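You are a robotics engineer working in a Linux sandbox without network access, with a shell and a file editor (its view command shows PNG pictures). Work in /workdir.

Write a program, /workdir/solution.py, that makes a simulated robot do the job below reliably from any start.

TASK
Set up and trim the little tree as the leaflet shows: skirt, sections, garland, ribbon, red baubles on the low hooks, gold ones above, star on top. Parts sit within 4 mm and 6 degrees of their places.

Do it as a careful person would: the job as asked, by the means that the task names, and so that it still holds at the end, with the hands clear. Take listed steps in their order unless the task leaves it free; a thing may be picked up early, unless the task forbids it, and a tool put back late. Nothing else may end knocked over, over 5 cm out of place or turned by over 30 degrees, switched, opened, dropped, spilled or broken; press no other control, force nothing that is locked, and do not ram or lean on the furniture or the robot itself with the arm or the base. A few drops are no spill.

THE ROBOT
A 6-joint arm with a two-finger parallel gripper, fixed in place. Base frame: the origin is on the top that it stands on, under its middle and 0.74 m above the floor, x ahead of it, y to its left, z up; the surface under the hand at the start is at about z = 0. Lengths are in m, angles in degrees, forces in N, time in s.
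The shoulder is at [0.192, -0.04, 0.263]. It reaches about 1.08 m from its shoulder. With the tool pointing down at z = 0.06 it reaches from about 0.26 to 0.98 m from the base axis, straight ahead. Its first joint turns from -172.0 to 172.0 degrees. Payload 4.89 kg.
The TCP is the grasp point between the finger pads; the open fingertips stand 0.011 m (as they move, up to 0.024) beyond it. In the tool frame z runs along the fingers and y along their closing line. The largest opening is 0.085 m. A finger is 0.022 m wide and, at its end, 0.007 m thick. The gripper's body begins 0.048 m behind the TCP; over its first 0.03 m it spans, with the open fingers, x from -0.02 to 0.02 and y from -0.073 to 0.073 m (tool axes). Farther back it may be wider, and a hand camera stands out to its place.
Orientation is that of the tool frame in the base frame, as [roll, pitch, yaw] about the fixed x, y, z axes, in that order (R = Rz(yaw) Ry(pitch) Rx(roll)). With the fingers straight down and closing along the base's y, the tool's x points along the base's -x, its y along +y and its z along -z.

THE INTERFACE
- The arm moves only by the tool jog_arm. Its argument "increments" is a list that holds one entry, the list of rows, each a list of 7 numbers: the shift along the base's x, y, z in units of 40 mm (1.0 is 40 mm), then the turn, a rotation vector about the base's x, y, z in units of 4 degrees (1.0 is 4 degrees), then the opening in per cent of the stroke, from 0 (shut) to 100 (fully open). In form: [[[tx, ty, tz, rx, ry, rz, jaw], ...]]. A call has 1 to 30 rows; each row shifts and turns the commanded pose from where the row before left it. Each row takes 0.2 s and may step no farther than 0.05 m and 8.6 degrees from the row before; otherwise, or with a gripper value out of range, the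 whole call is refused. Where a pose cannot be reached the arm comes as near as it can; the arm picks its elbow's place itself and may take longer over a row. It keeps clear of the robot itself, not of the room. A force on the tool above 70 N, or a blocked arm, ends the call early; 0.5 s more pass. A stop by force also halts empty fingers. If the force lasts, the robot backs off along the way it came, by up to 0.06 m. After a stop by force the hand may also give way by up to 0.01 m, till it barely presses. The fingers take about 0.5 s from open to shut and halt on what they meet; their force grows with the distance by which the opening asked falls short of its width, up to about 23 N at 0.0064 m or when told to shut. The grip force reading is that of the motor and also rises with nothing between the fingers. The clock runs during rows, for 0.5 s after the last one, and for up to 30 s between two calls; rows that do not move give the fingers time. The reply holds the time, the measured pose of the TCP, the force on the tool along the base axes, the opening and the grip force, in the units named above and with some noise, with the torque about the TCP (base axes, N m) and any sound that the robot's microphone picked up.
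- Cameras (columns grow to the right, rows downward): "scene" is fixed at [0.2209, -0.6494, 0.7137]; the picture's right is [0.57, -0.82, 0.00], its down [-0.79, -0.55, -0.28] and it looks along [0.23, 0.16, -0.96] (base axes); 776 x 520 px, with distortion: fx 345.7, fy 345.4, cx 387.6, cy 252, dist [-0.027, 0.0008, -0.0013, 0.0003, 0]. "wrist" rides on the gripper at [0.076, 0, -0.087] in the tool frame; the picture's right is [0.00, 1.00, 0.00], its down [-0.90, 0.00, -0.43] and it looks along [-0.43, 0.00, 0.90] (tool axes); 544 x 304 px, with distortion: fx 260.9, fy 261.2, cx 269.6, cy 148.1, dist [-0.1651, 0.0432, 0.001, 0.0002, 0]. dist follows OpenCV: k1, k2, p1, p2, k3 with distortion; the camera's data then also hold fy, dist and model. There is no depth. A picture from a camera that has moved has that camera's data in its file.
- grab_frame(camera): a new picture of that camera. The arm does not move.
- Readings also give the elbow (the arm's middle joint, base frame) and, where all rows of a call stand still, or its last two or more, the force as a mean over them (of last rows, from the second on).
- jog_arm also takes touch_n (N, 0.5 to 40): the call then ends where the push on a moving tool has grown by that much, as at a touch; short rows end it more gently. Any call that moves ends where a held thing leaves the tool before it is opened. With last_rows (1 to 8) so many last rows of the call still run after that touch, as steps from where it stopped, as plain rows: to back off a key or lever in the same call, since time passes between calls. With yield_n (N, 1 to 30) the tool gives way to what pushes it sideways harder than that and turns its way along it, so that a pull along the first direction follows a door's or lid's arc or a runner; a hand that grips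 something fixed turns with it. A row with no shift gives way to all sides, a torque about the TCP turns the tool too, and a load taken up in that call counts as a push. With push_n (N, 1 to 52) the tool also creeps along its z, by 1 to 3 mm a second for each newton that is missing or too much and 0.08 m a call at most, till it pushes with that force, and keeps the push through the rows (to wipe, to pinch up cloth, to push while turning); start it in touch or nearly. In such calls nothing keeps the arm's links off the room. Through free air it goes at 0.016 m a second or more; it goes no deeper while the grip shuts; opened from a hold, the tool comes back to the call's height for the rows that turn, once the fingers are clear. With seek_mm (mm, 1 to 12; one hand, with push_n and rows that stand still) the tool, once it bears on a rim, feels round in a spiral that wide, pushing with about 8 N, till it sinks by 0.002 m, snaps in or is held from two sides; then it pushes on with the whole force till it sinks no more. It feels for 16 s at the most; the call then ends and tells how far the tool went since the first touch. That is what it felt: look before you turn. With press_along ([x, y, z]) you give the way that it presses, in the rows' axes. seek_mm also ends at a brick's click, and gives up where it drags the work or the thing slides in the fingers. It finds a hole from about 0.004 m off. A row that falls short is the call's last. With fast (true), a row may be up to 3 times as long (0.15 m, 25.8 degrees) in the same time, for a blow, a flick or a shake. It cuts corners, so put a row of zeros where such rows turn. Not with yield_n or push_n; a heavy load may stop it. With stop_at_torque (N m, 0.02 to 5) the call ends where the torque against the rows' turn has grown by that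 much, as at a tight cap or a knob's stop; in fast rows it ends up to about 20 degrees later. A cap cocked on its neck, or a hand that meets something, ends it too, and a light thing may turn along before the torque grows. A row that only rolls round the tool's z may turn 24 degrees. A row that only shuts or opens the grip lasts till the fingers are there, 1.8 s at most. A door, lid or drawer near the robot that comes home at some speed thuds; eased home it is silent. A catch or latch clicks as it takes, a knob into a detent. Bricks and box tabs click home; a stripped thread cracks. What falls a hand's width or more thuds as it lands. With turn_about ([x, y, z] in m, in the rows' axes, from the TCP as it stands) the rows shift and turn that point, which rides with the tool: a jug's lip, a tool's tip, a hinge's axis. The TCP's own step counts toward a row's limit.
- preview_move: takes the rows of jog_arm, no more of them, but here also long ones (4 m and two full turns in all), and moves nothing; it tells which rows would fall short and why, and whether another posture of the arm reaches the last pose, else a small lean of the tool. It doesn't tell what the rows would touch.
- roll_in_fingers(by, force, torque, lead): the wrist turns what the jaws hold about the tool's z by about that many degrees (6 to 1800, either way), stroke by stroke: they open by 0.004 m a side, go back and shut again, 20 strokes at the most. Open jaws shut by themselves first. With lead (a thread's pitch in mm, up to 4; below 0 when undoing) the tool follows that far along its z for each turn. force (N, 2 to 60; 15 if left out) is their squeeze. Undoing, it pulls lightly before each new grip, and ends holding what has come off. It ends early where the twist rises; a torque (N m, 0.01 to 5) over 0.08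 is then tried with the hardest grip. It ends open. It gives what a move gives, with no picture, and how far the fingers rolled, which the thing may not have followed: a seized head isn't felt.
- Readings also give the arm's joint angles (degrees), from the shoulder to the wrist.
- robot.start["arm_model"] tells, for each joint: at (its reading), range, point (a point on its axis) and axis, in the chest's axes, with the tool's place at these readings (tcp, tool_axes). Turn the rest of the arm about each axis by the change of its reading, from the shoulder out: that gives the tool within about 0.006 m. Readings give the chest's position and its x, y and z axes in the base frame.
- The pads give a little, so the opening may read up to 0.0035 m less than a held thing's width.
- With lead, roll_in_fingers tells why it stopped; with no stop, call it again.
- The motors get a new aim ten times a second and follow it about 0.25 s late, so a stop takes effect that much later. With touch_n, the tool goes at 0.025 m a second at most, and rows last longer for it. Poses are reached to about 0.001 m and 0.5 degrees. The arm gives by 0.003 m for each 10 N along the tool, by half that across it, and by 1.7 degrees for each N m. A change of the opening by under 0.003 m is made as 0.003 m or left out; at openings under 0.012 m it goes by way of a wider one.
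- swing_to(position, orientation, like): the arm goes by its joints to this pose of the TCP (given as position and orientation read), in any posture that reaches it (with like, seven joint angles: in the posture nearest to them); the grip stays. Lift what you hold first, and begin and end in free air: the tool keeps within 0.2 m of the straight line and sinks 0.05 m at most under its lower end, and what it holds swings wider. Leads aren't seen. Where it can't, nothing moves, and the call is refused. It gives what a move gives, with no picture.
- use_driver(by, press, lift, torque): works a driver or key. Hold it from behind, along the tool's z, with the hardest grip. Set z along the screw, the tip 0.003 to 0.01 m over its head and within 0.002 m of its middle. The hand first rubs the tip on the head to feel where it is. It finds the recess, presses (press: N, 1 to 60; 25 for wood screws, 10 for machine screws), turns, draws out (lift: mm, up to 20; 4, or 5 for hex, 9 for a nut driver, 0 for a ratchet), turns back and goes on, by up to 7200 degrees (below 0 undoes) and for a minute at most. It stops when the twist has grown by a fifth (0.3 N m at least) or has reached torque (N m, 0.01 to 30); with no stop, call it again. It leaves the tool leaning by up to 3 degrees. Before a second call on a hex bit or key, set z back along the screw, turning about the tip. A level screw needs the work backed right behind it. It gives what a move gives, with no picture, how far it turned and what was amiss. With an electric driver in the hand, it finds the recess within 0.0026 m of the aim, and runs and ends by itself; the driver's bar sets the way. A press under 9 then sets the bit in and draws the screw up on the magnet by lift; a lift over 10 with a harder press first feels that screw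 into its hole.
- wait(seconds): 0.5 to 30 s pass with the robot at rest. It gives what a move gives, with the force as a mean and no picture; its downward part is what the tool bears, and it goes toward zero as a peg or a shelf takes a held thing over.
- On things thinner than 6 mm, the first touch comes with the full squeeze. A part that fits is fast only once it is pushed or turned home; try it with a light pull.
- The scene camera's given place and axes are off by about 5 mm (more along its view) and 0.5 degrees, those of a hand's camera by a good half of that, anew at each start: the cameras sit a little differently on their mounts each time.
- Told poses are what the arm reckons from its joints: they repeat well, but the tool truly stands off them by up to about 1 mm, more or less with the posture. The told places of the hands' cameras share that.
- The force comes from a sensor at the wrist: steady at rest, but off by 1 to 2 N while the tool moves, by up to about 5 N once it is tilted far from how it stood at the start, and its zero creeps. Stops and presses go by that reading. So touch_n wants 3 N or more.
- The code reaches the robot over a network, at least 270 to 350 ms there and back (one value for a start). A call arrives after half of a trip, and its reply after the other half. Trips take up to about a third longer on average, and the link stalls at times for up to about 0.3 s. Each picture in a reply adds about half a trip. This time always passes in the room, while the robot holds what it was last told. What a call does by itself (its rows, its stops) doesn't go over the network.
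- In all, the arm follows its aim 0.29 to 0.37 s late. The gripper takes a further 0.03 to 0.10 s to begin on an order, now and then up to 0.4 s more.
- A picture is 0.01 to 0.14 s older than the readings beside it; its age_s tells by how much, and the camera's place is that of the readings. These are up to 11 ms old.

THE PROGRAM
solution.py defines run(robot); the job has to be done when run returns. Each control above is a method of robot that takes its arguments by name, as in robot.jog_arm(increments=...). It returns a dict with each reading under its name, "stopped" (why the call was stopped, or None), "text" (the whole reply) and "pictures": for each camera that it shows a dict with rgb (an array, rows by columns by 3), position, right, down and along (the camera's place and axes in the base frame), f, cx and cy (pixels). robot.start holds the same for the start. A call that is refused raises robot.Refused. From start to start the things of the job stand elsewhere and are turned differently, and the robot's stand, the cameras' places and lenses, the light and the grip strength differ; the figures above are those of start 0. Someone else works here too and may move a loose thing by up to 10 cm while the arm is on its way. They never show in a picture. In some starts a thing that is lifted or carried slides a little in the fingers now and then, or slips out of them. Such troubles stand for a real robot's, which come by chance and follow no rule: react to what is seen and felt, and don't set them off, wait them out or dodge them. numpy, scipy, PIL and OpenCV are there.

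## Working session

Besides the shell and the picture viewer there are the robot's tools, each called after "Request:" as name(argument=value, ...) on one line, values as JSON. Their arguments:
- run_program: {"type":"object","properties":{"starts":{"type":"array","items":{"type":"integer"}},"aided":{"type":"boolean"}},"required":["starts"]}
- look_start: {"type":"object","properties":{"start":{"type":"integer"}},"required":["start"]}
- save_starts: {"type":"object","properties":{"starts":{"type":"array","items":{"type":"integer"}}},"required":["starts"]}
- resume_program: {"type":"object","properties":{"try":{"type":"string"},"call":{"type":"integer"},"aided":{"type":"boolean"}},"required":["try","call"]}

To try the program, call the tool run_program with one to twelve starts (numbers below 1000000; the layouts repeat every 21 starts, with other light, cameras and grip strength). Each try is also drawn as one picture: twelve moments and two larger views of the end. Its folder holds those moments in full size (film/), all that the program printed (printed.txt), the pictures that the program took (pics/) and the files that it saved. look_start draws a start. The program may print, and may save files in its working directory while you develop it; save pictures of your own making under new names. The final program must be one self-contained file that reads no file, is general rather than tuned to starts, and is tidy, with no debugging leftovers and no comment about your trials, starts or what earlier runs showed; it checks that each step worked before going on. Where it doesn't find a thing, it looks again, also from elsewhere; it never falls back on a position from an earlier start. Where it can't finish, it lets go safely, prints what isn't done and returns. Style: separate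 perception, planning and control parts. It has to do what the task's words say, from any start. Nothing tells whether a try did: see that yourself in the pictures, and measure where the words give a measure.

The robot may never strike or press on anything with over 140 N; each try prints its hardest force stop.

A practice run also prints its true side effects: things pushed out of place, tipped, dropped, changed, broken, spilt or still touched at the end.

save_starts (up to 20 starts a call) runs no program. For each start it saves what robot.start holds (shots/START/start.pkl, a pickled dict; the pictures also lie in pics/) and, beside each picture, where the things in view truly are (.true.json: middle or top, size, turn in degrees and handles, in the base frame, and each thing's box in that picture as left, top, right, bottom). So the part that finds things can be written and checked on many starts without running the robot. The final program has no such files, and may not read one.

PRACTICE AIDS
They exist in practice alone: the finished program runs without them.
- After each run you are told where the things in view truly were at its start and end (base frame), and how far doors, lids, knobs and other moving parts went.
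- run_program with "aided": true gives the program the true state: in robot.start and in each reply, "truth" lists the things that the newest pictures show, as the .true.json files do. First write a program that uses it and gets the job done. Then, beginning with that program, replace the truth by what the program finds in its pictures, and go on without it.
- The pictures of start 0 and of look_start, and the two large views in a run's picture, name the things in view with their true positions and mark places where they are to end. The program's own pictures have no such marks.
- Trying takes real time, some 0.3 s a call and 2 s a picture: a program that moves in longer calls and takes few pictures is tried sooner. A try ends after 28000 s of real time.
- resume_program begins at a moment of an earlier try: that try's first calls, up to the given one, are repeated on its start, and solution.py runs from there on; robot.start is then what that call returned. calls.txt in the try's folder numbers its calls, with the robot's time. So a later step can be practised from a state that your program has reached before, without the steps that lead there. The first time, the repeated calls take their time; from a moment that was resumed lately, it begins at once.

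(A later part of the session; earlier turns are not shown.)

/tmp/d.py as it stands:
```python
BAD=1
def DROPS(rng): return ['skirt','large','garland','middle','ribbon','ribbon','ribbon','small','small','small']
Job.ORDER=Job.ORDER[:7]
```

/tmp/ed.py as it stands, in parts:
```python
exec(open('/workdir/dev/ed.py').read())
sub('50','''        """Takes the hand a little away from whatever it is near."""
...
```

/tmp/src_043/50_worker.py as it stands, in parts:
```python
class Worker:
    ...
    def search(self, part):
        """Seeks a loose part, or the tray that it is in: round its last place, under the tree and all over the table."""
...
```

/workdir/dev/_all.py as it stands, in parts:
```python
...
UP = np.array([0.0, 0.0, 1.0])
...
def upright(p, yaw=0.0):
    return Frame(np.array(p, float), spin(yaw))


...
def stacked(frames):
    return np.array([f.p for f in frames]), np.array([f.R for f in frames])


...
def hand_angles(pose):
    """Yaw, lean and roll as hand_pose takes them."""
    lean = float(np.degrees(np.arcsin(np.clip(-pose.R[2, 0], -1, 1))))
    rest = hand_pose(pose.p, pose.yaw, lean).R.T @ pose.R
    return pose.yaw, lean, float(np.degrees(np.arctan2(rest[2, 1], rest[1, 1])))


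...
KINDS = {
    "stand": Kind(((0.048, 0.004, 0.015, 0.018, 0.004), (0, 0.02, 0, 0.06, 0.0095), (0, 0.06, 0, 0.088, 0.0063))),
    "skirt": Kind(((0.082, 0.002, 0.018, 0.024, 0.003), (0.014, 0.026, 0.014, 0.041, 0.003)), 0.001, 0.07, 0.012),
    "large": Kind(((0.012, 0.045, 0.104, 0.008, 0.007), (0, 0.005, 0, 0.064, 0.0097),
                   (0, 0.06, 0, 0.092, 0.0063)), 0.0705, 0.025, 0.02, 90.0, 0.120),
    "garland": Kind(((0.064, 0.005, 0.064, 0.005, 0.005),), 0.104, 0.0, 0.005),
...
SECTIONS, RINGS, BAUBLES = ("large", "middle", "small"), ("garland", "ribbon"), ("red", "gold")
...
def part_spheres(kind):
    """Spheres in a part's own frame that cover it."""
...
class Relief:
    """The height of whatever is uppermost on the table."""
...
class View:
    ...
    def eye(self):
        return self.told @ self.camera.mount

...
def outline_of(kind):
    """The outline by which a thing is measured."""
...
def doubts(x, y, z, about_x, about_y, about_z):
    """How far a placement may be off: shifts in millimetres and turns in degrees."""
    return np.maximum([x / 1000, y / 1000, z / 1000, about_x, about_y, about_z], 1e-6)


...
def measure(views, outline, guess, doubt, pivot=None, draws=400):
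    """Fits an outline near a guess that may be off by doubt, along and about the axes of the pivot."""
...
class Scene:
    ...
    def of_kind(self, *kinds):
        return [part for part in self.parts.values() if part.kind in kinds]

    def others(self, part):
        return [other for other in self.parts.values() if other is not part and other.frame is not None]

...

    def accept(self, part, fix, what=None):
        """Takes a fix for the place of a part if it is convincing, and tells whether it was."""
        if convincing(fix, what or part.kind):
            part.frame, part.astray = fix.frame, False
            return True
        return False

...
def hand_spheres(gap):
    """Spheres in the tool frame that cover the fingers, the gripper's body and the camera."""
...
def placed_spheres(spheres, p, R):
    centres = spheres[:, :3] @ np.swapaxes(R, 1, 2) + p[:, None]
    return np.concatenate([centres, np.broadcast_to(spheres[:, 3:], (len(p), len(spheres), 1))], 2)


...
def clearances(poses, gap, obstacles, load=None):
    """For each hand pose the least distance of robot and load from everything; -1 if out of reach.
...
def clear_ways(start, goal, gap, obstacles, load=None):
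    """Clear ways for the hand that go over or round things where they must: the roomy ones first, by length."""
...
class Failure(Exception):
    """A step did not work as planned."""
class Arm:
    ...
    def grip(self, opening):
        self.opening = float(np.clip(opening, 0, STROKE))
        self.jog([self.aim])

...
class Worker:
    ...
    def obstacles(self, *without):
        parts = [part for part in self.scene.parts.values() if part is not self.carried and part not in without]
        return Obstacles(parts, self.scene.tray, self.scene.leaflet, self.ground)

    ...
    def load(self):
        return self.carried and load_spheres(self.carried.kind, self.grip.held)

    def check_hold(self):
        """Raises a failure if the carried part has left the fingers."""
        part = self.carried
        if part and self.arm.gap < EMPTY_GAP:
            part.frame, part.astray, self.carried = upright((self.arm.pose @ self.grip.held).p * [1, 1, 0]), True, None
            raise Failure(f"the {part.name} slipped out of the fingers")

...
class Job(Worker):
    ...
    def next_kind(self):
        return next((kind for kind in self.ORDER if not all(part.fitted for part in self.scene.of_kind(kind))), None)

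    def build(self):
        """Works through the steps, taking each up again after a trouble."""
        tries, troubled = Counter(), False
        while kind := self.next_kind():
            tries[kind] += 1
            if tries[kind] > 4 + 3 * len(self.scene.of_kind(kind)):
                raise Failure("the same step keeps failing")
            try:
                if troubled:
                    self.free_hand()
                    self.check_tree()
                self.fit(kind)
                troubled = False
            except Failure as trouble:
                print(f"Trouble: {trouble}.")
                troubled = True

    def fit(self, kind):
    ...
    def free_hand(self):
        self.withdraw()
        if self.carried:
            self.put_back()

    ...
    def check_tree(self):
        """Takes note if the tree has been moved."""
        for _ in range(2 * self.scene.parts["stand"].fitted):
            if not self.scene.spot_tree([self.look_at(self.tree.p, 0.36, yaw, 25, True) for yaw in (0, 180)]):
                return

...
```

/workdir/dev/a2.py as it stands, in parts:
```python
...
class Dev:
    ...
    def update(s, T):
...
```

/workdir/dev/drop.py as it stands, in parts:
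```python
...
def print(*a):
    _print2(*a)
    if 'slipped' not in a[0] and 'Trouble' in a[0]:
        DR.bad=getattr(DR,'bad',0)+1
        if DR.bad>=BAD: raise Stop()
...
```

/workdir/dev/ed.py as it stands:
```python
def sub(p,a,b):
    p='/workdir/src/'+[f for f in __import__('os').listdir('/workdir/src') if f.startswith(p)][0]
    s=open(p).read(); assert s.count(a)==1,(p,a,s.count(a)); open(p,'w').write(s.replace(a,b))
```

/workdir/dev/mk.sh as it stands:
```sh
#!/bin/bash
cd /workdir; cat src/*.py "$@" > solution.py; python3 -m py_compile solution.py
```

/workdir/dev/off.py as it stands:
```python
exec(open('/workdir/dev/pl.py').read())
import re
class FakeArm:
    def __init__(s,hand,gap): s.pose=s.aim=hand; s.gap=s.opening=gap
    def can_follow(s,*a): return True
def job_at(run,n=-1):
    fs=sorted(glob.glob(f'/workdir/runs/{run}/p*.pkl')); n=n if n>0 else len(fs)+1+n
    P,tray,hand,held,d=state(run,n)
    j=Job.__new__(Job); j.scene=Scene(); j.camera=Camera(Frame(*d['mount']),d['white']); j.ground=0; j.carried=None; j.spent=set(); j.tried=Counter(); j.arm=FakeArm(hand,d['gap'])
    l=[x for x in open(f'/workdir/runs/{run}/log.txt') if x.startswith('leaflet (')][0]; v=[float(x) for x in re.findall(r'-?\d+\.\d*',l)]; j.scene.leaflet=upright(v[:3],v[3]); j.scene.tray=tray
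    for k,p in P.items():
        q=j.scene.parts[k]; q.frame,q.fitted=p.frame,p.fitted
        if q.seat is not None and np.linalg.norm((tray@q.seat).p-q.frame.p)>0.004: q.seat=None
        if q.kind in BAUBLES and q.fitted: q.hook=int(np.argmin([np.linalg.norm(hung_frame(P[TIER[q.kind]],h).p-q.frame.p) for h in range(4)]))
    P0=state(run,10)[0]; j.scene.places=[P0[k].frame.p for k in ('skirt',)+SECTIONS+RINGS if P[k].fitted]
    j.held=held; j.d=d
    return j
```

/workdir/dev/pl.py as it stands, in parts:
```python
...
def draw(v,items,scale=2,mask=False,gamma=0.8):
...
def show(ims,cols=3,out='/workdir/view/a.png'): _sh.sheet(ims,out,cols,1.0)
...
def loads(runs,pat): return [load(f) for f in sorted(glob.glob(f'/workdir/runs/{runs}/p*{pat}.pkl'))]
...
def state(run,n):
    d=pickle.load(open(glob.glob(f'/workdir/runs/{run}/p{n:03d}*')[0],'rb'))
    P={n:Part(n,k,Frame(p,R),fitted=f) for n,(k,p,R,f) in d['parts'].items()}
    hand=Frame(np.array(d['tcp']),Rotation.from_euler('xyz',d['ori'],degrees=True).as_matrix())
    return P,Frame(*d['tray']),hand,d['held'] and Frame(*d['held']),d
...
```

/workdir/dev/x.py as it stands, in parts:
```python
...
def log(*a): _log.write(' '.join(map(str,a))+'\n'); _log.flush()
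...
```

View /workdir/view/a.png

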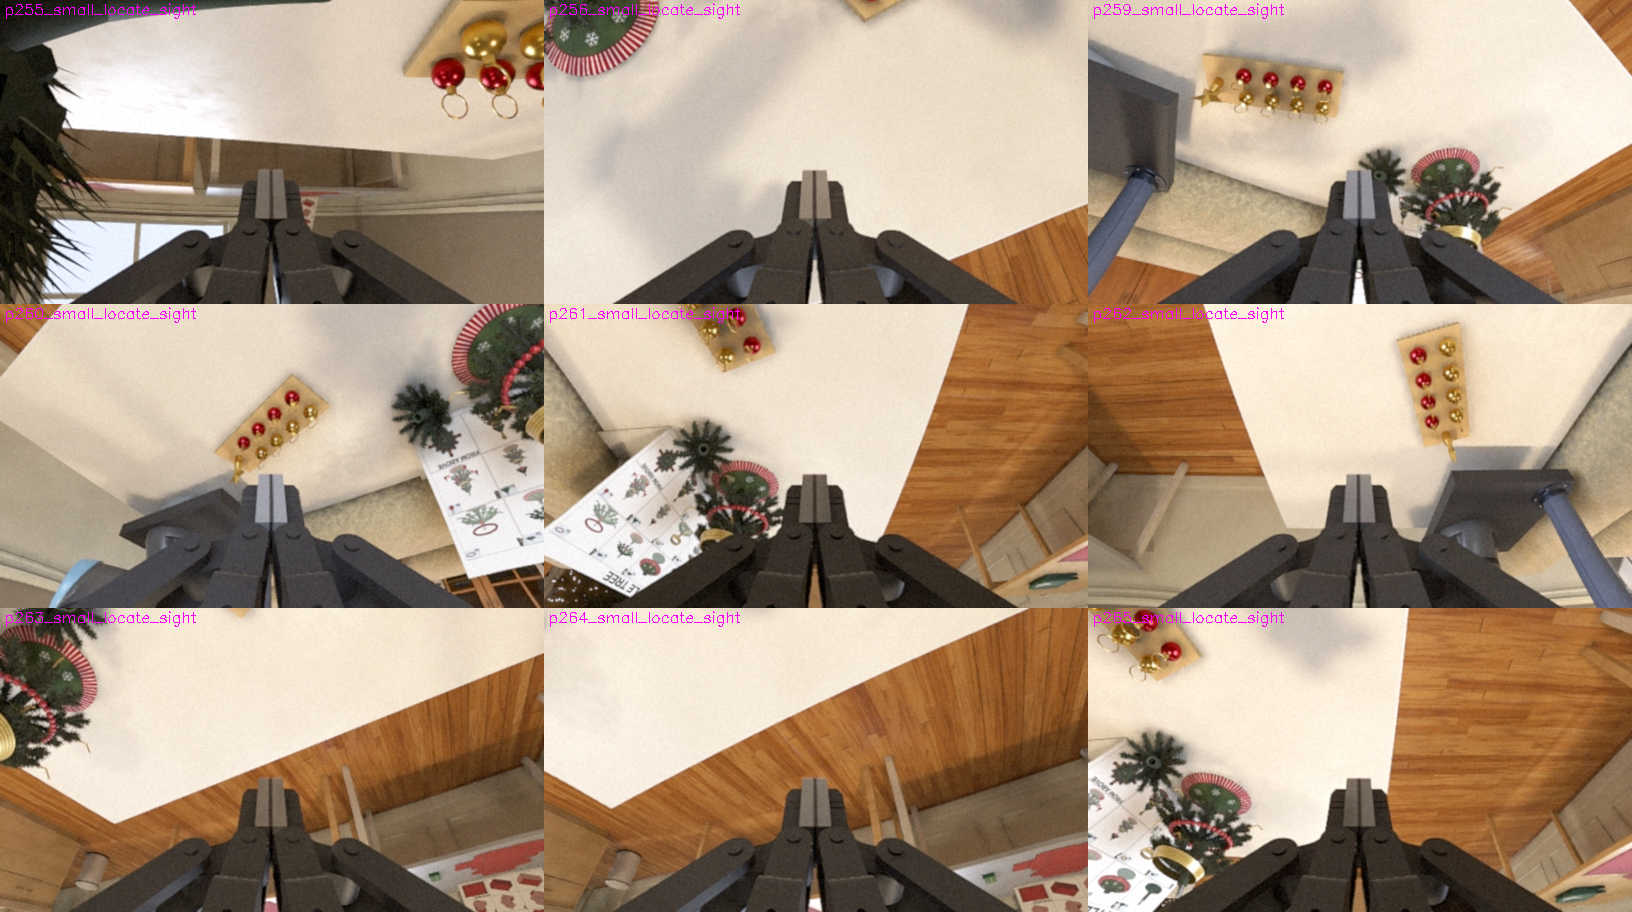

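```bash
cd /workdir; cat > /tmp/t12.py <<'E'
exec(open('/workdir/dev/off.py').read())
j=job_at('044_start105',254); g=state('044_start105',255)[2]
print(j.scene.parts['small'].frame.p,[ (t['name'],t['centre'],t['tilt']) for t in j.d['truth'] if 'section' in t['name'] or 'ribbon' in t['name']])
w=next(clear_ways(j.arm.pose,g,0.0,j.obstacles()))
r=clearances(w,0.0,j.obstacles())
p,R=stacked(w); h=placed_spheres(hand_spheres(0.0),p,R)
c=np.array([0.461,-0.455,0.2]); d=(np.linalg.norm(h[...,:3]-c,axis=-1)-h[...,3]).min(1)
for k in range(0,len(w),6): print(w[k].p.round(3),np.round(hand_angles(w[k])),'%.3f %.3f'%(r[k],d[k]))
E
python3 /tmp/t12.py
```

```text
[ 0.3891 -0.5459 -0.    ] [('large tree section', [0.371, -0.496, 0.117], 3), ('small tree section', [0.461, -0.455, 0.2], 56), ('middle tree section', [0.375, -0.495, 0.188], 5), ('wired ribbon hoop', [0.402, -0.482, 0.183], 23)]
[ 0.516 -0.511  0.126] [15. 50.  0.] 0.032 0.078
[ 0.516 -0.511  0.195] [15. 50.  0.] 0.040 0.062
[ 0.502 -0.519  0.24 ] [24. 50.  0.] 0.040 0.069
[ 0.458 -0.54   0.24 ] [51. 50.  0.] 0.040 0.064
[ 0.413 -0.558  0.24 ] [78. 50.  0.] 0.026 0.030
[ 0.367 -0.572  0.24 ] [105.  50.   0.] 0.028 0.098
[ 0.322 -0.582  0.24 ] [132.  50.   0.] 0.040 0.151
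[ 0.276 -0.589  0.24 ] [159.  50.   0.] 0.040 0.213
[ 0.231 -0.592  0.24 ] [-174.   50.    0.] 0.033 0.246
[ 0.216 -0.592  0.192] [-165.   50.    0.] 0.040 0.257
```

```bash
cd /workdir; cat > /tmp/e4.py <<'E'
exec(open('/workdir/dev/ed.py').read())
sub('50','''            part.frame, part.astray, self.carried = upright((self.arm.pose @ self.grip.held).p * [1, 1, 0]), True, None
''','''            self.scene.let_fall(part, (self.arm.pose @ self.grip.held).p)
            self.carried = None
''')
sub('28','''    def accept(self''','''    def let_fall(self, part, point):
        """Takes a part to have fallen from this point on to whatever is below."""
        body = part_spheres(part.kind)
        height = np.max(Relief(self.others(part), self.tray)(point + body[:, :3]) + body[:, 3] - body[:, 2])
        part.frame, part.astray = upright([*point[:2], np.clip(height, 0, max(point[2], 0))]), True

    def accept(self''')
sub('55','''        tries, troubled = Counter(), False
        while kind := self.next_kind():
            tries[kind] += 1
            if tries[kind] > 4 + 3 * len(self.scene.of_kind(kind)):
                raise Failure("the same step keeps failing")
            try:
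                if troubled:
                    self.free_hand()
                    self.check_tree()
                self.fit(kind)
                troubled = False
            except Failure as trouble:
                print(f"Trouble: {trouble}.")
                troubled = True
''','''        tries, trouble = Counter(), None
        while kind := self.next_kind():
            tries.update([kind, (kind, trouble)])
            if tries[kind] > 4 + 3 * len(self.scene.of_kind(kind)) or (trouble and tries[kind, trouble] > 3):
                raise Failure("the same step keeps failing")
            try:
                if trouble:
                    self.free_hand()
                    self.check_tree()
                self.fit(kind)
                trouble = None
            except Failure as failure:
                trouble = str(failure)
                print(f"Trouble: {trouble}.")
''')
E
python3 /tmp/e4.py; sed -i 's/^Job.ORDER.*/Job.ORDER=Job.ORDER[:7]/' /tmp/d.py; sed -i "s/'ribbon','ribbon','ribbon','small','small','small'/'ribbon','ribbon','ribbon','small','small','small'/" /tmp/d.py; dev/mk.sh dev/x.py /tmp/d.py dev/drop.py; cat > dev/land.py <<'E'
import glob,pickle,re,sys,numpy as np
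for run in sorted(glob.glob(f'/workdir/runs/{sys.argv[1]}*')):
    L=open(run+'/log.txt').read().split('\n'); out=[]
    for i,l in enumerate(L):
        m=re.match(r'NOTE drop (\w+).*?\[(.*?)\]',l)
        if not m: continue
        p=np.array(m[2].split(),float); t=None
        for x in L[i+1:i+40]:
            q=re.search(r'# (p\d+\w+)',x)
            if q:
                T=[t for t in pickle.load(open(f'{run}/{q[1]}.pkl','rb'))['truth'] if m[1] in t['name'].split()]
                if m[1] in ('red','gold'): T=[t for t in T if t.get('tilt',0)>12]
                if T: t=T[0]; break
        out.append('%s h%.0f'%(m[1],100*p[2])+(' d%.0f z%.0f t%d'%(100*np.linalg.norm((t['centre']-p)[:2]),1000*t['centre'][2],t.get('tilt',0)) if t else ' ?'))
    print(run.split('/')[-1],'; '.join(out)); print('   ',[l[6:] for l in L if l.startswith('PRINT') and 'slipped' not in l and 'Not in place: red bauble 1, red bauble 2, red bauble 3, red bauble 4, gold' not in l])
E
```

```text
(no output)
```

Request:
run_program(starts=[106,107,108,109,110,111], aided=true)

```text
start 106: the program crashed; ended at 388 s after 177 calls; force stops 0; side effects: mini garland is still touched; picture: runs/045_start106/film.png
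truly, at the start (base frame, m): little tree stand middle [0.313, -0.498, 0.047], turned 68.0 degrees; mini red bauble middle [0.255, -0.326, 0.034], turned 88.0 degrees; mini red bauble middle [0.257, -0.281, 0.034], turned 88.0 degrees; large tree section middle [0.304, -0.911, 0.047], turned 99.0 degrees; mini red bauble middle [0.259, -0.235, 0.034], turned 88.0 degrees; mini red bauble middle [0.26, -0.189, 0.034], turned 88.0 degrees; small tree section middle [0.456, -0.054, 0.05], turned 88.0 degrees; mini gold bauble middle [0.209, -0.325, 0.034], turned 88.0 degrees; mini gold bauble middle [0.211, -0.279, 0.034], turned 88.0 degrees; wired bead garland middle [0.231, -0.659, 0.005], turned 91.0 degrees; mini gold bauble middle [0.213, -0.233, 0.034], turned 88.0 degrees; mini gold bauble middle [0.214, -0.187, 0.034], turned 88.0 degrees; middle tree section middle [0.43, -0.266, 0.044], turned 90.0 degrees; wired ribbon hoop middle [0.293, -0.023, 0.009], turned 82.0 degrees; star topper middle [0.239, -0.138, 0.049], turned 88.0 degrees; little tree skirt middle [0.408, -0.669, 0.022], turned 91.0 degrees
truly, at the end (base frame, m): mini red bauble middle [0.255, -0.326, 0.034], turned 88.0 degrees; mini red bauble middle [0.257, -0.281, 0.034], turned 88.0 degrees; large tree section middle [0.314, -0.497, 0.117], turned 40.0 degrees; mini red bauble middle [0.259, -0.235, 0.034], turned 88.0 degrees; mini red bauble middle [0.26, -0.189, 0.034], turned 88.0 degrees; small tree section middle [0.456, -0.054, 0.05], turned 88.0 degrees; mini gold bauble middle [0.209, -0.325, 0.034], turned 88.0 degrees; mini gold bauble middle [0.211, -0.279, 0.034], turned 88.0 degrees; wired bead garland middle [0.232, -0.658, 0.025], turned 90.0 degrees; mini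 gold bauble middle [0.213, -0.233, 0.034], turned 88.0 degrees; mini gold bauble middle [0.214, -0.187, 0.034], turned 88.0 degrees; middle tree section middle [0.43, -0.266, 0.044], turned 90.0 degrees; wired ribbon hoop middle [0.293, -0.023, 0.009], turned 82.0 degrees; star topper middle [0.239, -0.138, 0.049], turned 88.0 degrees; little tree skirt middle [0.313, -0.496, 0.023], turned 84.0 degrees; tree leaflet middle [-0.013, -0.727, 0.133], turned 89.0 degrees
Trouble: the skirt slipped out of the fingers.
Trouble: the large section slipped out of the fingers.
Traceback (most recent call last):
  File "solution.py", line 2423, in run
    with suppress(Stop): _run2(robot)
                         ~~~~~^^^^^^^
  File "solution.py", line 2386, in run
    try: _run(robot)
         ~~~~^^^^^^^
  File "solution.py", line 2308, in run
    job.build()
    ~~~~~~~~~^^
  File "solution.py", line 2086, in build
    self.fit(kind)
    ~~~~~~~~^^^^^^
  File "solution.py", line 2353, in wrapped
    r=f(*a,**k)
  File "solution.py", line 2099, in fit
    self.lay_ring(part)
    ~~~~~~~~~~~~~^^^^^^
  File "solution.py", line 2210, in lay_ring
    entry = self.bring_to_tree(part)
  File "solution.py", line 2179, in bring_to_tree
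    return self.fetch(part, choice, entries)
           ~~~~~~~~~~^^^^^^^^^^^^^^^^^^^^^^^
  File "solution.py", line 2030, in fetch
    return self.bring(lambda: rank_entries(entries, self.grip, self.obstacles(), self.arm.pose))
           ~~~~~~~~~~^^^^^^^^^^^^^^^^^^^^^^^^^^^^^^^^^^^^^^^^^^^^^^^^^^^^^^^^^^^^^^^^^^^^^^^^^^^
  File "solution.py", line 2020, in bring
    entry = self.carry(ranked_entries())
  File "solution.py", line 2352, in wrapped
    if before: before(*a,**k)
               ~~~~~~^^^^^^^^
  File "solution.py", line 2413, in _bring_drop
    a.reading=a.robot.jog_arm(increments=[rows]); a.rest(); a.reckon(); a.grip(0); s.check_hold()
              ~~~~~~~~~~~~~~~^^^^^^^^^^^^^^^^^^^
Refused: row 11 steps farther than a row can; nothing moved

start 107: the program crashed; ended at 396 s after 171 calls; force stops 0; side effects: mini garland is still touched; picture: runs/045_start107/film.png
truly, at the start (base frame, m): little tree stand middle [0.313, -0.489, 0.047], turned 90.0 degrees; mini red bauble middle [0.213, -0.383, 0.034], turned 89.0 degrees; mini red bauble middle [0.214, -0.337, 0.034], turned 89.0 degrees; large tree section middle [0.304, -0.887, 0.047], turned 93.0 degrees; mini red bauble middle [0.215, -0.291, 0.034], turned 89.0 degrees; mini red bauble middle [0.216, -0.245, 0.034], turned 89.0 degrees; small tree section middle [0.474, -0.066, 0.05], turned 96.0 degrees; mini gold bauble middle [0.167, -0.382, 0.034], turned 89.0 degrees; mini gold bauble middle [0.168, -0.336, 0.034], turned 89.0 degrees; wired bead garland middle [0.205, -0.665, 0.005], turned 90.0 degrees; mini gold bauble middle [0.169, -0.29, 0.034], turned 89.0 degrees; mini gold bauble middle [0.17, -0.244, 0.034], turned 89.0 degrees; middle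 tree section middle [0.388, -0.286, 0.044], turned 82.0 degrees; wired ribbon hoop middle [0.225, -0.013, 0.009], turned 56.0 degrees; star topper middle [0.194, -0.195, 0.049], turned 89.0 degrees; little tree skirt middle [0.432, -0.662, 0.022], turned 97.0 degrees
truly, at the end (base frame, m): mini red bauble middle [0.213, -0.383, 0.034], turned 89.0 degrees; mini red bauble middle [0.214, -0.337, 0.034], turned 89.0 degrees; large tree section middle [0.313, -0.49, 0.117], turned 119.0 degrees; mini red bauble middle [0.215, -0.291, 0.034], turned 89.0 degrees; mini red bauble middle [0.216, -0.245, 0.034], turned 89.0 degrees; small tree section middle [0.474, -0.066, 0.05], turned 96.0 degrees; mini gold bauble middle [0.167, -0.382, 0.034], turned 89.0 degrees; mini gold bauble middle [0.168, -0.336, 0.034], turned 89.0 degrees; wired bead garland middle [0.207, -0.665, 0.025], turned 91.0 degrees; mini gold bauble middle [0.169, -0.29, 0.034], turned 89.0 degrees; mini gold bauble middle [0.17, -0.244, 0.034], turned 89.0 degrees; middle tree section middle [0.388, -0.286, 0.044], turned 82.0 degrees; wired ribbon hoop middle [0.225, -0.013, 0.009], turned 56.0 degrees; star topper middle [0.194, -0.195, 0.049], turned 89.0 degrees; little tree skirt middle [0.312, -0.489, 0.023], turned 97.0 degrees; tree leaflet middle [0.0, -0.805, 0.133], turned 95.0 degrees
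Trouble: the skirt slipped out of the fingers.
Trouble: the large section slipped out of the fingers.
Traceback (most recent call last):
  File "solution.py", line 2423, in run
    with suppress(Stop): _run2(robot)
                         ~~~~~^^^^^^^
  File "solution.py", line 2386, in run
    try: _run(robot)
         ~~~~^^^^^^^
  File "solution.py", line 2308, in run
    job.build()
    ~~~~~~~~~^^
  File "solution.py", line 2086, in build
    self.fit(kind)
    ~~~~~~~~^^^^^^
  File "solution.py", line 2353, in wrapped
    r=f(*a,**k)
  File "solution.py", line 2099, in fit
    self.lay_ring(part)
    ~~~~~~~~~~~~~^^^^^^
  File "solution.py", line 2210, in lay_ring
    entry = self.bring_to_tree(part)
  File "solution.py", line 2179, in bring_to_tree
    return self.fetch(part, choice, entries)
           ~~~~~~~~~~^^^^^^^^^^^^^^^^^^^^^^^
  File "solution.py", line 2030, in fetch
    return self.bring(lambda: rank_entries(entries, self.grip, self.obstacles(), self.arm.pose))
           ~~~~~~~~~~^^^^^^^^^^^^^^^^^^^^^^^^^^^^^^^^^^^^^^^^^^^^^^^^^^^^^^^^^^^^^^^^^^^^^^^^^^^
  File "solution.py", line 2020, in bring
    entry = self.carry(ranked_entries())
  File "solution.py", line 2352, in wrapped
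    if before: before(*a,**k)
               ~~~~~~^^^^^^^^
  File "solution.py", line 2413, in _bring_drop
    a.reading=a.robot.jog_arm(increments=[rows]); a.rest(); a.reckon(); a.grip(0); s.check_hold()
              ~~~~~~~~~~~~~~~^^^^^^^^^^^^^^^^^^^
Refused: row 7 steps farther than a row can; nothing moved

start 108: the program crashed; ended at 671 s after 309 calls; force stops 0; side effects: mini ribbon is still touched; picture: runs/045_start108/film.png
truly, at the start (base frame, m): little tree stand middle [0.28, -0.55, 0.047], turned 74.0 degrees; mini red bauble middle [0.259, -0.376, 0.034], turned 105.0 degrees; mini red bauble middle [0.247, -0.332, 0.034], turned 105.0 degrees; large tree section middle [0.307, -0.966, 0.047], turned 100.0 degrees; mini red bauble middle [0.235, -0.288, 0.034], turned 105.0 degrees; mini red bauble middle [0.224, -0.243, 0.034], turned 105.0 degrees; small tree section middle [0.465, -0.082, 0.05], turned 108.0 degrees; mini gold bauble middle [0.214, -0.388, 0.034], turned 105.0 degrees; mini gold bauble middle [0.203, -0.344, 0.034], turned 105.0 degrees; wired bead garland middle [0.21, -0.717, 0.005], turned 92.0 degrees; mini gold bauble middle [0.191, -0.299, 0.034], turned 105.0 degrees; mini gold bauble middle [0.179, -0.255, 0.034], turned 105.0 degrees; middle tree section middle [0.433, -0.319, 0.044], turned 91.0 degrees; wired ribbon hoop middle [0.296, -0.082, 0.009], turned 82.0 degrees; star topper middle [0.189, -0.201, 0.049], turned 105.0 degrees; little tree skirt middle [0.435, -0.725, 0.022], turned 90.0 degrees
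truly, at the end (base frame, m): little tree stand middle [0.28, -0.55, 0.047], turned 74.0 degrees; mini red bauble middle [0.259, -0.376, 0.034], turned 105.0 degrees; mini red bauble middle [0.247, -0.332, 0.034], turned 105.0 degrees; large tree section middle [0.28, -0.55, 0.117], turned 113.0 degrees; mini red bauble middle [0.235, -0.288, 0.034], turned 105.0 degrees; mini red bauble middle [0.224, -0.243, 0.034], turned 105.0 degrees; small tree section middle [0.465, -0.082, 0.05], turned 108.0 degrees; mini gold bauble middle [0.214, -0.388, 0.034], turned 105.0 degrees; mini gold bauble middle [0.203, -0.344, 0.034], turned 105.0 degrees; wired bead garland middle [0.273, -0.513, 0.11], turned -136.0 degrees; mini gold bauble middle [0.191, -0.299, 0.034], turned 105.0 degrees; mini gold bauble middle [0.179, -0.255, 0.034], turned 105.0 degrees; middle tree section middle [0.281, -0.55, 0.188], turned 90.0 degrees; wired ribbon hoop middle [0.3, -0.082, 0.029], turned 79.0 degrees; star topper middle [0.189, -0.201, 0.049], turned 105.0 degrees; little tree skirt middle [0.279, -0.549, 0.023], turned 84.0 degrees
Trouble: the skirt slipped out of the fingers.
Trouble: the large section slipped out of the fingers.
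Trouble: the garland slipped out of the fingers.
Trouble: the middle section slipped out of the fingers.
Traceback (most recent call last):
  File "solution.py", line 2423, in run
    with suppress(Stop): _run2(robot)
                         ~~~~~^^^^^^^
  File "solution.py", line 2386, in run
    try: _run(robot)
         ~~~~^^^^^^^
  File "solution.py", line 2308, in run
    job.build()
    ~~~~~~~~~^^
  File "solution.py", line 2086, in build
    self.fit(kind)
    ~~~~~~~~^^^^^^
  File "solution.py", line 2353, in wrapped
    r=f(*a,**k)
  File "solution.py", line 2099, in fit
    self.lay_ring(part)
    ~~~~~~~~~~~~~^^^^^^
  File "solution.py", line 2210, in lay_ring
    entry = self.bring_to_tree(part)
  File "solution.py", line 2179, in bring_to_tree
    return self.fetch(part, choice, entries)
           ~~~~~~~~~~^^^^^^^^^^^^^^^^^^^^^^^
  File "solution.py", line 2030, in fetch
    return self.bring(lambda: rank_entries(entries, self.grip, self.obstacles(), self.arm.pose))
           ~~~~~~~~~~^^^^^^^^^^^^^^^^^^^^^^^^^^^^^^^^^^^^^^^^^^^^^^^^^^^^^^^^^^^^^^^^^^^^^^^^^^^
  File "solution.py", line 2020, in bring
    entry = self.carry(ranked_entries())
  File "solution.py", line 2352, in wrapped
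    if before: before(*a,**k)
               ~~~~~~^^^^^^^^
  File "solution.py", line 2413, in _bring_drop
    a.reading=a.robot.jog_arm(increments=[rows]); a.rest(); a.reckon(); a.grip(0); s.check_hold()
              ~~~~~~~~~~~~~~~^^^^^^^^^^^^^^^^^^^
Refused: row 7 steps farther than a row can; nothing moved

start 109: the program crashed; ended at 971 s after 445 calls; force stops 0; side effects: mini ribbon is still touched; picture: runs/045_start109/film.png
truly, at the start (base frame, m): little tree stand middle [0.373, -0.485, 0.047], turned 88.0 degrees; mini red bauble middle [0.187, -0.36, 0.034], turned 68.0 degrees; mini red bauble middle [0.205, -0.317, 0.034], turned 68.0 degrees; large tree section middle [0.324, -0.923, 0.047], turned 113.0 degrees; mini red bauble middle [0.222, -0.275, 0.034], turned 68.0 degrees; mini red bauble middle [0.24, -0.232, 0.034], turned 68.0 degrees; small tree section middle [0.456, -0.065, 0.05], turned 93.0 degrees; mini gold bauble middle [0.145, -0.343, 0.034], turned 68.0 degrees; mini gold bauble middle [0.162, -0.3, 0.034], turned 68.0 degrees; wired bead garland middle [0.217, -0.652, 0.005], turned 93.0 degrees; mini gold bauble middle [0.18, -0.257, 0.034], turned 68.0 degrees; mini gold bauble middle [0.197, -0.215, 0.034], turned 68.0 degrees; middle tree section middle [0.432, -0.27, 0.044], turned 92.0 degrees; wired ribbon hoop middle [0.303, -0.048, 0.009], turned 94.0 degrees; star topper middle [0.237, -0.177, 0.049], turned 68.0 degrees; little tree skirt middle [0.421, -0.642, 0.022], turned 90.0 degrees
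truly, at the end (base frame, m): little tree stand middle [0.373, -0.485, 0.047], turned 88.0 degrees; mini red bauble middle [0.187, -0.36, 0.034], turned 68.0 degrees; mini red bauble middle [0.205, -0.317, 0.034], turned 68.0 degrees; large tree section middle [0.373, -0.485, 0.117], turned 70.0 degrees; mini red bauble middle [0.222, -0.275, 0.034], turned 68.0 degrees; mini red bauble middle [0.24, -0.232, 0.034], turned 68.0 degrees; small tree section middle [0.456, -0.065, 0.05], turned 93.0 degrees; mini gold bauble middle [0.145, -0.343, 0.034], turned 68.0 degrees; mini gold bauble middle [0.162, -0.3, 0.034], turned 68.0 degrees; wired bead garland middle [0.373, -0.486, 0.11], turned 168.0 degrees; mini gold bauble middle [0.18, -0.257, 0.034], turned 68.0 degrees; mini gold bauble middle [0.197, -0.215, 0.034], turned 68.0 degrees; middle tree section middle [0.373, -0.485, 0.188], turned 70.0 degrees; wired ribbon hoop middle [0.369, -0.079, 0.046], turned 68.0 degrees; star topper middle [0.237, -0.177, 0.049], turned 68.0 degrees; little tree skirt middle [0.373, -0.487, 0.023], turned 81.0 degrees
Trouble: the skirt slipped out of the fingers.
Trouble: the skirt slipped out of the fingers.
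Trouble: the skirt slipped out of the fingers.
Trouble: the large section slipped out of the fingers.
Trouble: the garland slipped out of the fingers.
Trouble: the middle section slipped out of the fingers.
Trouble: the ribbon slipped out of the fingers.
Trouble: the ribbon slipped out of the fingers.
Traceback (most recent call last):
  File "solution.py", line 2423, in run
    with suppress(Stop): _run2(robot)
                         ~~~~~^^^^^^^
  File "solution.py", line 2386, in run
    try: _run(robot)
         ~~~~^^^^^^^
  File "solution.py", line 2308, in run
    job.build()
    ~~~~~~~~~^^
  File "solution.py", line 2086, in build
    self.fit(kind)
    ~~~~~~~~^^^^^^
  File "solution.py", line 2353, in wrapped
    r=f(*a,**k)
  File "solution.py", line 2099, in fit
    self.lay_ring(part)
    ~~~~~~~~~~~~~^^^^^^
  File "solution.py", line 2210, in lay_ring
    entry = self.bring_to_tree(part)
  File "solution.py", line 2179, in bring_to_tree
    return self.fetch(part, choice, entries)
           ~~~~~~~~~~^^^^^^^^^^^^^^^^^^^^^^^
  File "solution.py", line 2030, in fetch
    return self.bring(lambda: rank_entries(entries, self.grip, self.obstacles(), self.arm.pose))
           ~~~~~~~~~~^^^^^^^^^^^^^^^^^^^^^^^^^^^^^^^^^^^^^^^^^^^^^^^^^^^^^^^^^^^^^^^^^^^^^^^^^^^
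  File "solution.py", line 2020, in bring
    entry = self.carry(ranked_entries())
  File "solution.py", line 2352, in wrapped
    if before: before(*a,**k)
               ~~~~~~^^^^^^^^
  File "solution.py", line 2413, in _bring_drop
    a.reading=a.robot.jog_arm(increments=[rows]); a.rest(); a.reckon(); a.grip(0); s.check_hold()
              ~~~~~~~~~~~~~~~^^^^^^^^^^^^^^^^^^^
Refused: row 3 steps farther than a row can; nothing moved

start 110: the program ran to its end; ended at 1319 s after 609 calls; force stops 0; side effects: none; picture: runs/045_start110/film.png
truly, at the start (base frame, m): little tree stand middle [0.333, -0.499, 0.047], turned 120.0 degrees; mini red bauble middle [0.265, -0.37, 0.034], turned 98.0 degrees; large tree section middle [0.305, -0.907, 0.047], turned 74.0 degrees; mini red bauble middle [0.246, -0.233, 0.034], turned 98.0 degrees; small tree section middle [0.448, -0.071, 0.05], turned 92.0 degrees; mini gold bauble middle [0.219, -0.376, 0.034], turned 98.0 degrees; wired bead garland middle [0.21, -0.665, 0.005], turned 90.0 degrees; mini gold bauble middle [0.207, -0.285, 0.034], turned 98.0 degrees; mini gold bauble middle [0.201, -0.239, 0.034], turned 98.0 degrees; middle tree section middle [0.432, -0.281, 0.044], turned 87.0 degrees; wired ribbon hoop middle [0.22, -0.042, 0.009], turned 98.0 degrees; star topper middle [0.217, -0.187, 0.049], turned 98.0 degrees; little tree skirt middle [0.435, -0.675, 0.022], turned 90.0 degrees; tree leaflet middle [0.006, -0.776, 0.133], turned 87.0 degrees
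truly, at the end (base frame, m): mini red bauble middle [0.265, -0.37, 0.034], turned 98.0 degrees; mini red bauble middle [0.259, -0.324, 0.034], turned 98.0 degrees; large tree section middle [0.333, -0.499, 0.117], turned 90.0 degrees; small tree section middle [0.334, -0.498, 0.262], turned 70.0 degrees; mini gold bauble middle [0.219, -0.376, 0.034], turned 98.0 degrees; mini gold bauble middle [0.213, -0.33, 0.034], turned 98.0 degrees; wired bead garland middle [0.334, -0.499, 0.11], turned 155.0 degrees; middle tree section middle [0.333, -0.499, 0.188], turned 90.0 degrees; wired ribbon hoop middle [0.333, -0.498, 0.184], turned 5.0 degrees; star topper middle [0.217, -0.187, 0.049], turned 98.0 degrees; little tree skirt middle [0.333, -0.499, 0.023], turned 89.0 degrees
Trouble: the skirt slipped out of the fingers.
Trouble: the large section slipped out of the fingers.
Trouble: the garland slipped out of the fingers.
Trouble: the middle section slipped out of the fingers.
Trouble: the ribbon slipped out of the fingers.
Trouble: the ribbon slipped out of the fingers.
Trouble: the ribbon slipped out of the fingers.
Trouble: the small section slipped out of the fingers.
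Trouble: the small section slipped out of the fingers.
Trouble: the small section slipped out of the fingers.
Not in place: red bauble 1, red bauble 2, red bauble 3, red bauble 4, gold bauble 1, gold bauble 2, gold bauble 3, gold bauble 4, star.

start 111: the program ran to its end; ended at 1229 s after 587 calls; force stops 0; side effects: none; picture: runs/045_start111/film.png
truly, at the start (base frame, m): little tree stand middle [0.376, -0.493, 0.047], turned 108.0 degrees; mini red bauble middle [0.193, -0.439, 0.034], turned 83.0 degrees; mini red bauble middle [0.199, -0.393, 0.034], turned 83.0 degrees; large tree section middle [0.278, -0.919, 0.047], turned 76.0 degrees; mini red bauble middle [0.205, -0.347, 0.034], turned 83.0 degrees; mini red bauble middle [0.211, -0.302, 0.034], turned 83.0 degrees; small tree section middle [0.461, -0.059, 0.05], turned 81.0 degrees; mini gold bauble middle [0.148, -0.433, 0.034], turned 83.0 degrees; mini gold bauble middle [0.154, -0.387, 0.034], turned 83.0 degrees; wired bead garland middle [0.207, -0.656, 0.005], turned 91.0 degrees; mini gold bauble middle [0.16, -0.341, 0.034], turned 83.0 degrees; mini gold bauble middle [0.165, -0.296, 0.034], turned 83.0 degrees; middle tree section middle [0.412, -0.275, 0.044], turned 95.0 degrees; wired ribbon hoop middle [0.239, -0.039, 0.009], turned 93.0 degrees; star topper middle [0.195, -0.249, 0.049], turned 83.0 degrees; little tree skirt middle [0.417, -0.667, 0.022], turned 86.0 degrees
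truly, at the end (base frame, m): mini red bauble middle [0.193, -0.439, 0.034], turned 83.0 degrees; mini red bauble middle [0.199, -0.393, 0.034], turned 83.0 degrees; large tree section middle [0.376, -0.493, 0.117], turned 90.0 degrees; mini red bauble middle [0.205, -0.347, 0.034], turned 83.0 degrees; mini red bauble middle [0.211, -0.302, 0.034], turned 83.0 degrees; small tree section middle [0.376, -0.493, 0.262], turned 54.0 degrees; mini gold bauble middle [0.148, -0.433, 0.034], turned 83.0 degrees; mini gold bauble middle [0.154, -0.387, 0.034], turned 83.0 degrees; wired bead garland middle [0.375, -0.493, 0.109], turned 90.0 degrees; mini gold bauble middle [0.16, -0.341, 0.034], turned 83.0 degrees; mini gold bauble middle [0.165, -0.296, 0.034], turned 83.0 degrees; middle tree section middle [0.376, -0.493, 0.188], turned 89.0 degrees; wired ribbon hoop middle [0.376, -0.493, 0.184], turned 60.0 degrees; star topper middle [0.195, -0.249, 0.049], turned 83.0 degrees; little tree skirt middle [0.377, -0.494, 0.023], turned 88.0 degrees
Trouble: the skirt slipped out of the fingers.
Trouble: the large section slipped out of the fingers.
Trouble: the garland slipped out of the fingers.
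Trouble: the middle section slipped out of the fingers.
Trouble: the ribbon slipped out of the fingers.
Trouble: the ribbon slipped out of the fingers.
Trouble: the ribbon slipped out of the fingers.
Trouble: the small section slipped out of the fingers.
Trouble: the small section slipped out of the fingers.
Trouble: the small section slipped out of the fingers.
Not in place: red bauble 1, red bauble 2, red bauble 3, red bauble 4, gold bauble 1, gold bauble 2, gold bauble 3, gold bauble 4, star.
```

```bash
cd /workdir; python3 dev/land.py 045
```

```text
045_start106 skirt h8 d0 z22 t0; large h12 d3 z47 t0; garland h22 ?
    []
045_start107 skirt h12 d2 z22 t0; large h6 d1 z47 t0; garland h14 ?
    []
045_start108 skirt h12 d1 z22 t0; large h11 d2 z47 t0; garland h15 d0 z5 t0; middle h23 d6 z134 t42; ribbon h13 ?
    []
045_start109 skirt h8 d1 z22 t0; large h11 d0 z47 t0; garland h14 d2 z5 t0; middle h13 d5 z44 t0; ribbon h11 d0 z9 t0; ribbon h10 d1 z27 t21; ribbon h10 ?
    []
045_start110 skirt h12 d2 z22 t0; large h12 d2 z47 t0; garland h5 d1 z5 t0; middle h15 d2 z44 t0; ribbon h6 d2 z9 t0; ribbon h14 d2 z9 t0; ribbon h15 d2 z9 t0; small h9 d1 z50 t0; small h7 d5 z50 t0; small h5 d1 z50 t0
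    []
045_start111 skirt h13 d2 z29 t5; large h8 d1 z47 t0; garland h9 d0 z5 t0; middle h6 d2 z44 t0; ribbon h13 d2 z9 t0; ribbon h8 d2 z9 t0; ribbon h11 d1 z9 t0; small h12 d6 z50 t0; small h12 d2 z50 t0; small h16 d2 z50 t0
    []
```

```bash
cd /workdir; cat > /tmp/t13.py <<'E'
exec(open('/workdir/dev/pl.py').read())
first=True
for run in sorted(glob.glob('runs/040*')+glob.glob('runs/039*'))[::2]:
    run=run.split('/')[-1]; V=loads(run,'star_check_baubles_check_bauble')[:8]
    if len(V)<8: continue
    P=V[0].parts; axis=P['stand'].frame.p*[1,1,0]
    G=[v for v in V if v.eye.p[2]>np.median([w.eye.p[2] for w in V])]
    out=run+' '
    for kind in RINGS:
        T=[t for v in V for t in v.truth if kind in t['name'].split()]
        g=upright(axis+KINDS[kind].seat*UP)
        for vs in (G,G[::2]):
            f=measure(vs,outline_of(kind),g,doubts(4,4,1,2,2,0))
            out+='| %s %.2f/%d e %s '%(kind[0],f.share,f.sought,np.round(1000*(f.frame(KINDS[kind].middle*UP)-T[0]['centre']),1))
        if first: ims=(ims if kind=='ribbon' else [])+[draw(v,[(outline_of(kind),f.frame)],1.5) for v in G[:2]]
    if first: show(ims,2); first=False
    print(out)
E
python3 /tmp/t13.py
```

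```text
039_start62 | g 0.35/348 e [ 1.3 -1.4 -1.6] | g 0.36/166 e [ 1.6 -1.4 -1.6] | r 0.30/221 e [-0.   0.4  0.2] | r 0.30/105 e [ 3.6  0.5 -1.2] 
039_start64 | g 0.35/364 e [-0.8 -0.5 -0.7] | g 0.36/182 e [-0.6  0.  -0.8] | r 0.32/217 e [ 1.7  1.1 -0.4] | r 0.35/109 e [ 1.8  1.2 -0.5] 
039_start69 | g 0.34/369 e [ 1.1 -0.9 -0.2] | g 0.35/185 e [ 0.9 -0.4 -0.6] | r 0.29/217 e [-2.7  0.4 -0.7] | r 0.32/111 e [-4.4 -0.6 -0.9] 
039_start72 | g 0.40/356 e [-0.3 -0.4 -0.7] | g 0.41/186 e [-0.6 -0.8 -0.9] | r 0.33/208 e [-3.6  1.6  0.6] | r 0.34/103 e [-2.6  0.3  0.5] 
039_start77 | g 0.29/371 e [ 0.5  0.  -1.8] | g 0.36/186 e [ 1.1  0.2 -2.1] | r 0.30/226 e [ 2.9 -3.5 -1.6] | r 0.34/109 e [ 0.   0.8 -0.6] 
040_start84 | g 0.38/363 e [ 0.8  0.4 -0.7] | g 0.37/181 e [ 0.6  0.2 -0.5] | r 0.31/211 e [1.  1.8 0.8] | r 0.41/105 e [ 0.3  0.2 -0.9] 
040_start86 | g 0.35/375 e [ 2.5 -0.8  0.1] | g 0.35/186 e [ 1.9 -1.  -0. ] | r 0.32/223 e [-0.1 -2.8 -0.1] | r 0.33/113 e [-0.5 -0.5  0.5] 
040_start88 | g 0.40/370 e [ 0.9 -0.8 -1.1] | g 0.40/185 e [ 1.   0.6 -1.2] | r 0.35/220 e [-2.2 -1.1 -0.3] | r 0.34/112 e [ 0.9 -1.8 -0.8] 
040_start90 | g 0.35/372 e [-0.9 -1.7 -1.2] | g 0.33/185 e [-0.8 -1.6 -0.3] | r 0.30/211 e [-3.5 -3.9 -0.4] | r 0.32/105 e [-2.7 -4.  -0.8] 
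040_start92 | g 0.29/359 e [-0.4 -1.  -0.5] | g 0.35/181 e [ 1.1 -0.6 -0.3] | r 0.26/225 e [-1.1 -1.2 -1.4] | r 0.28/112 e [-3.9  3.5 -0.9] 
```

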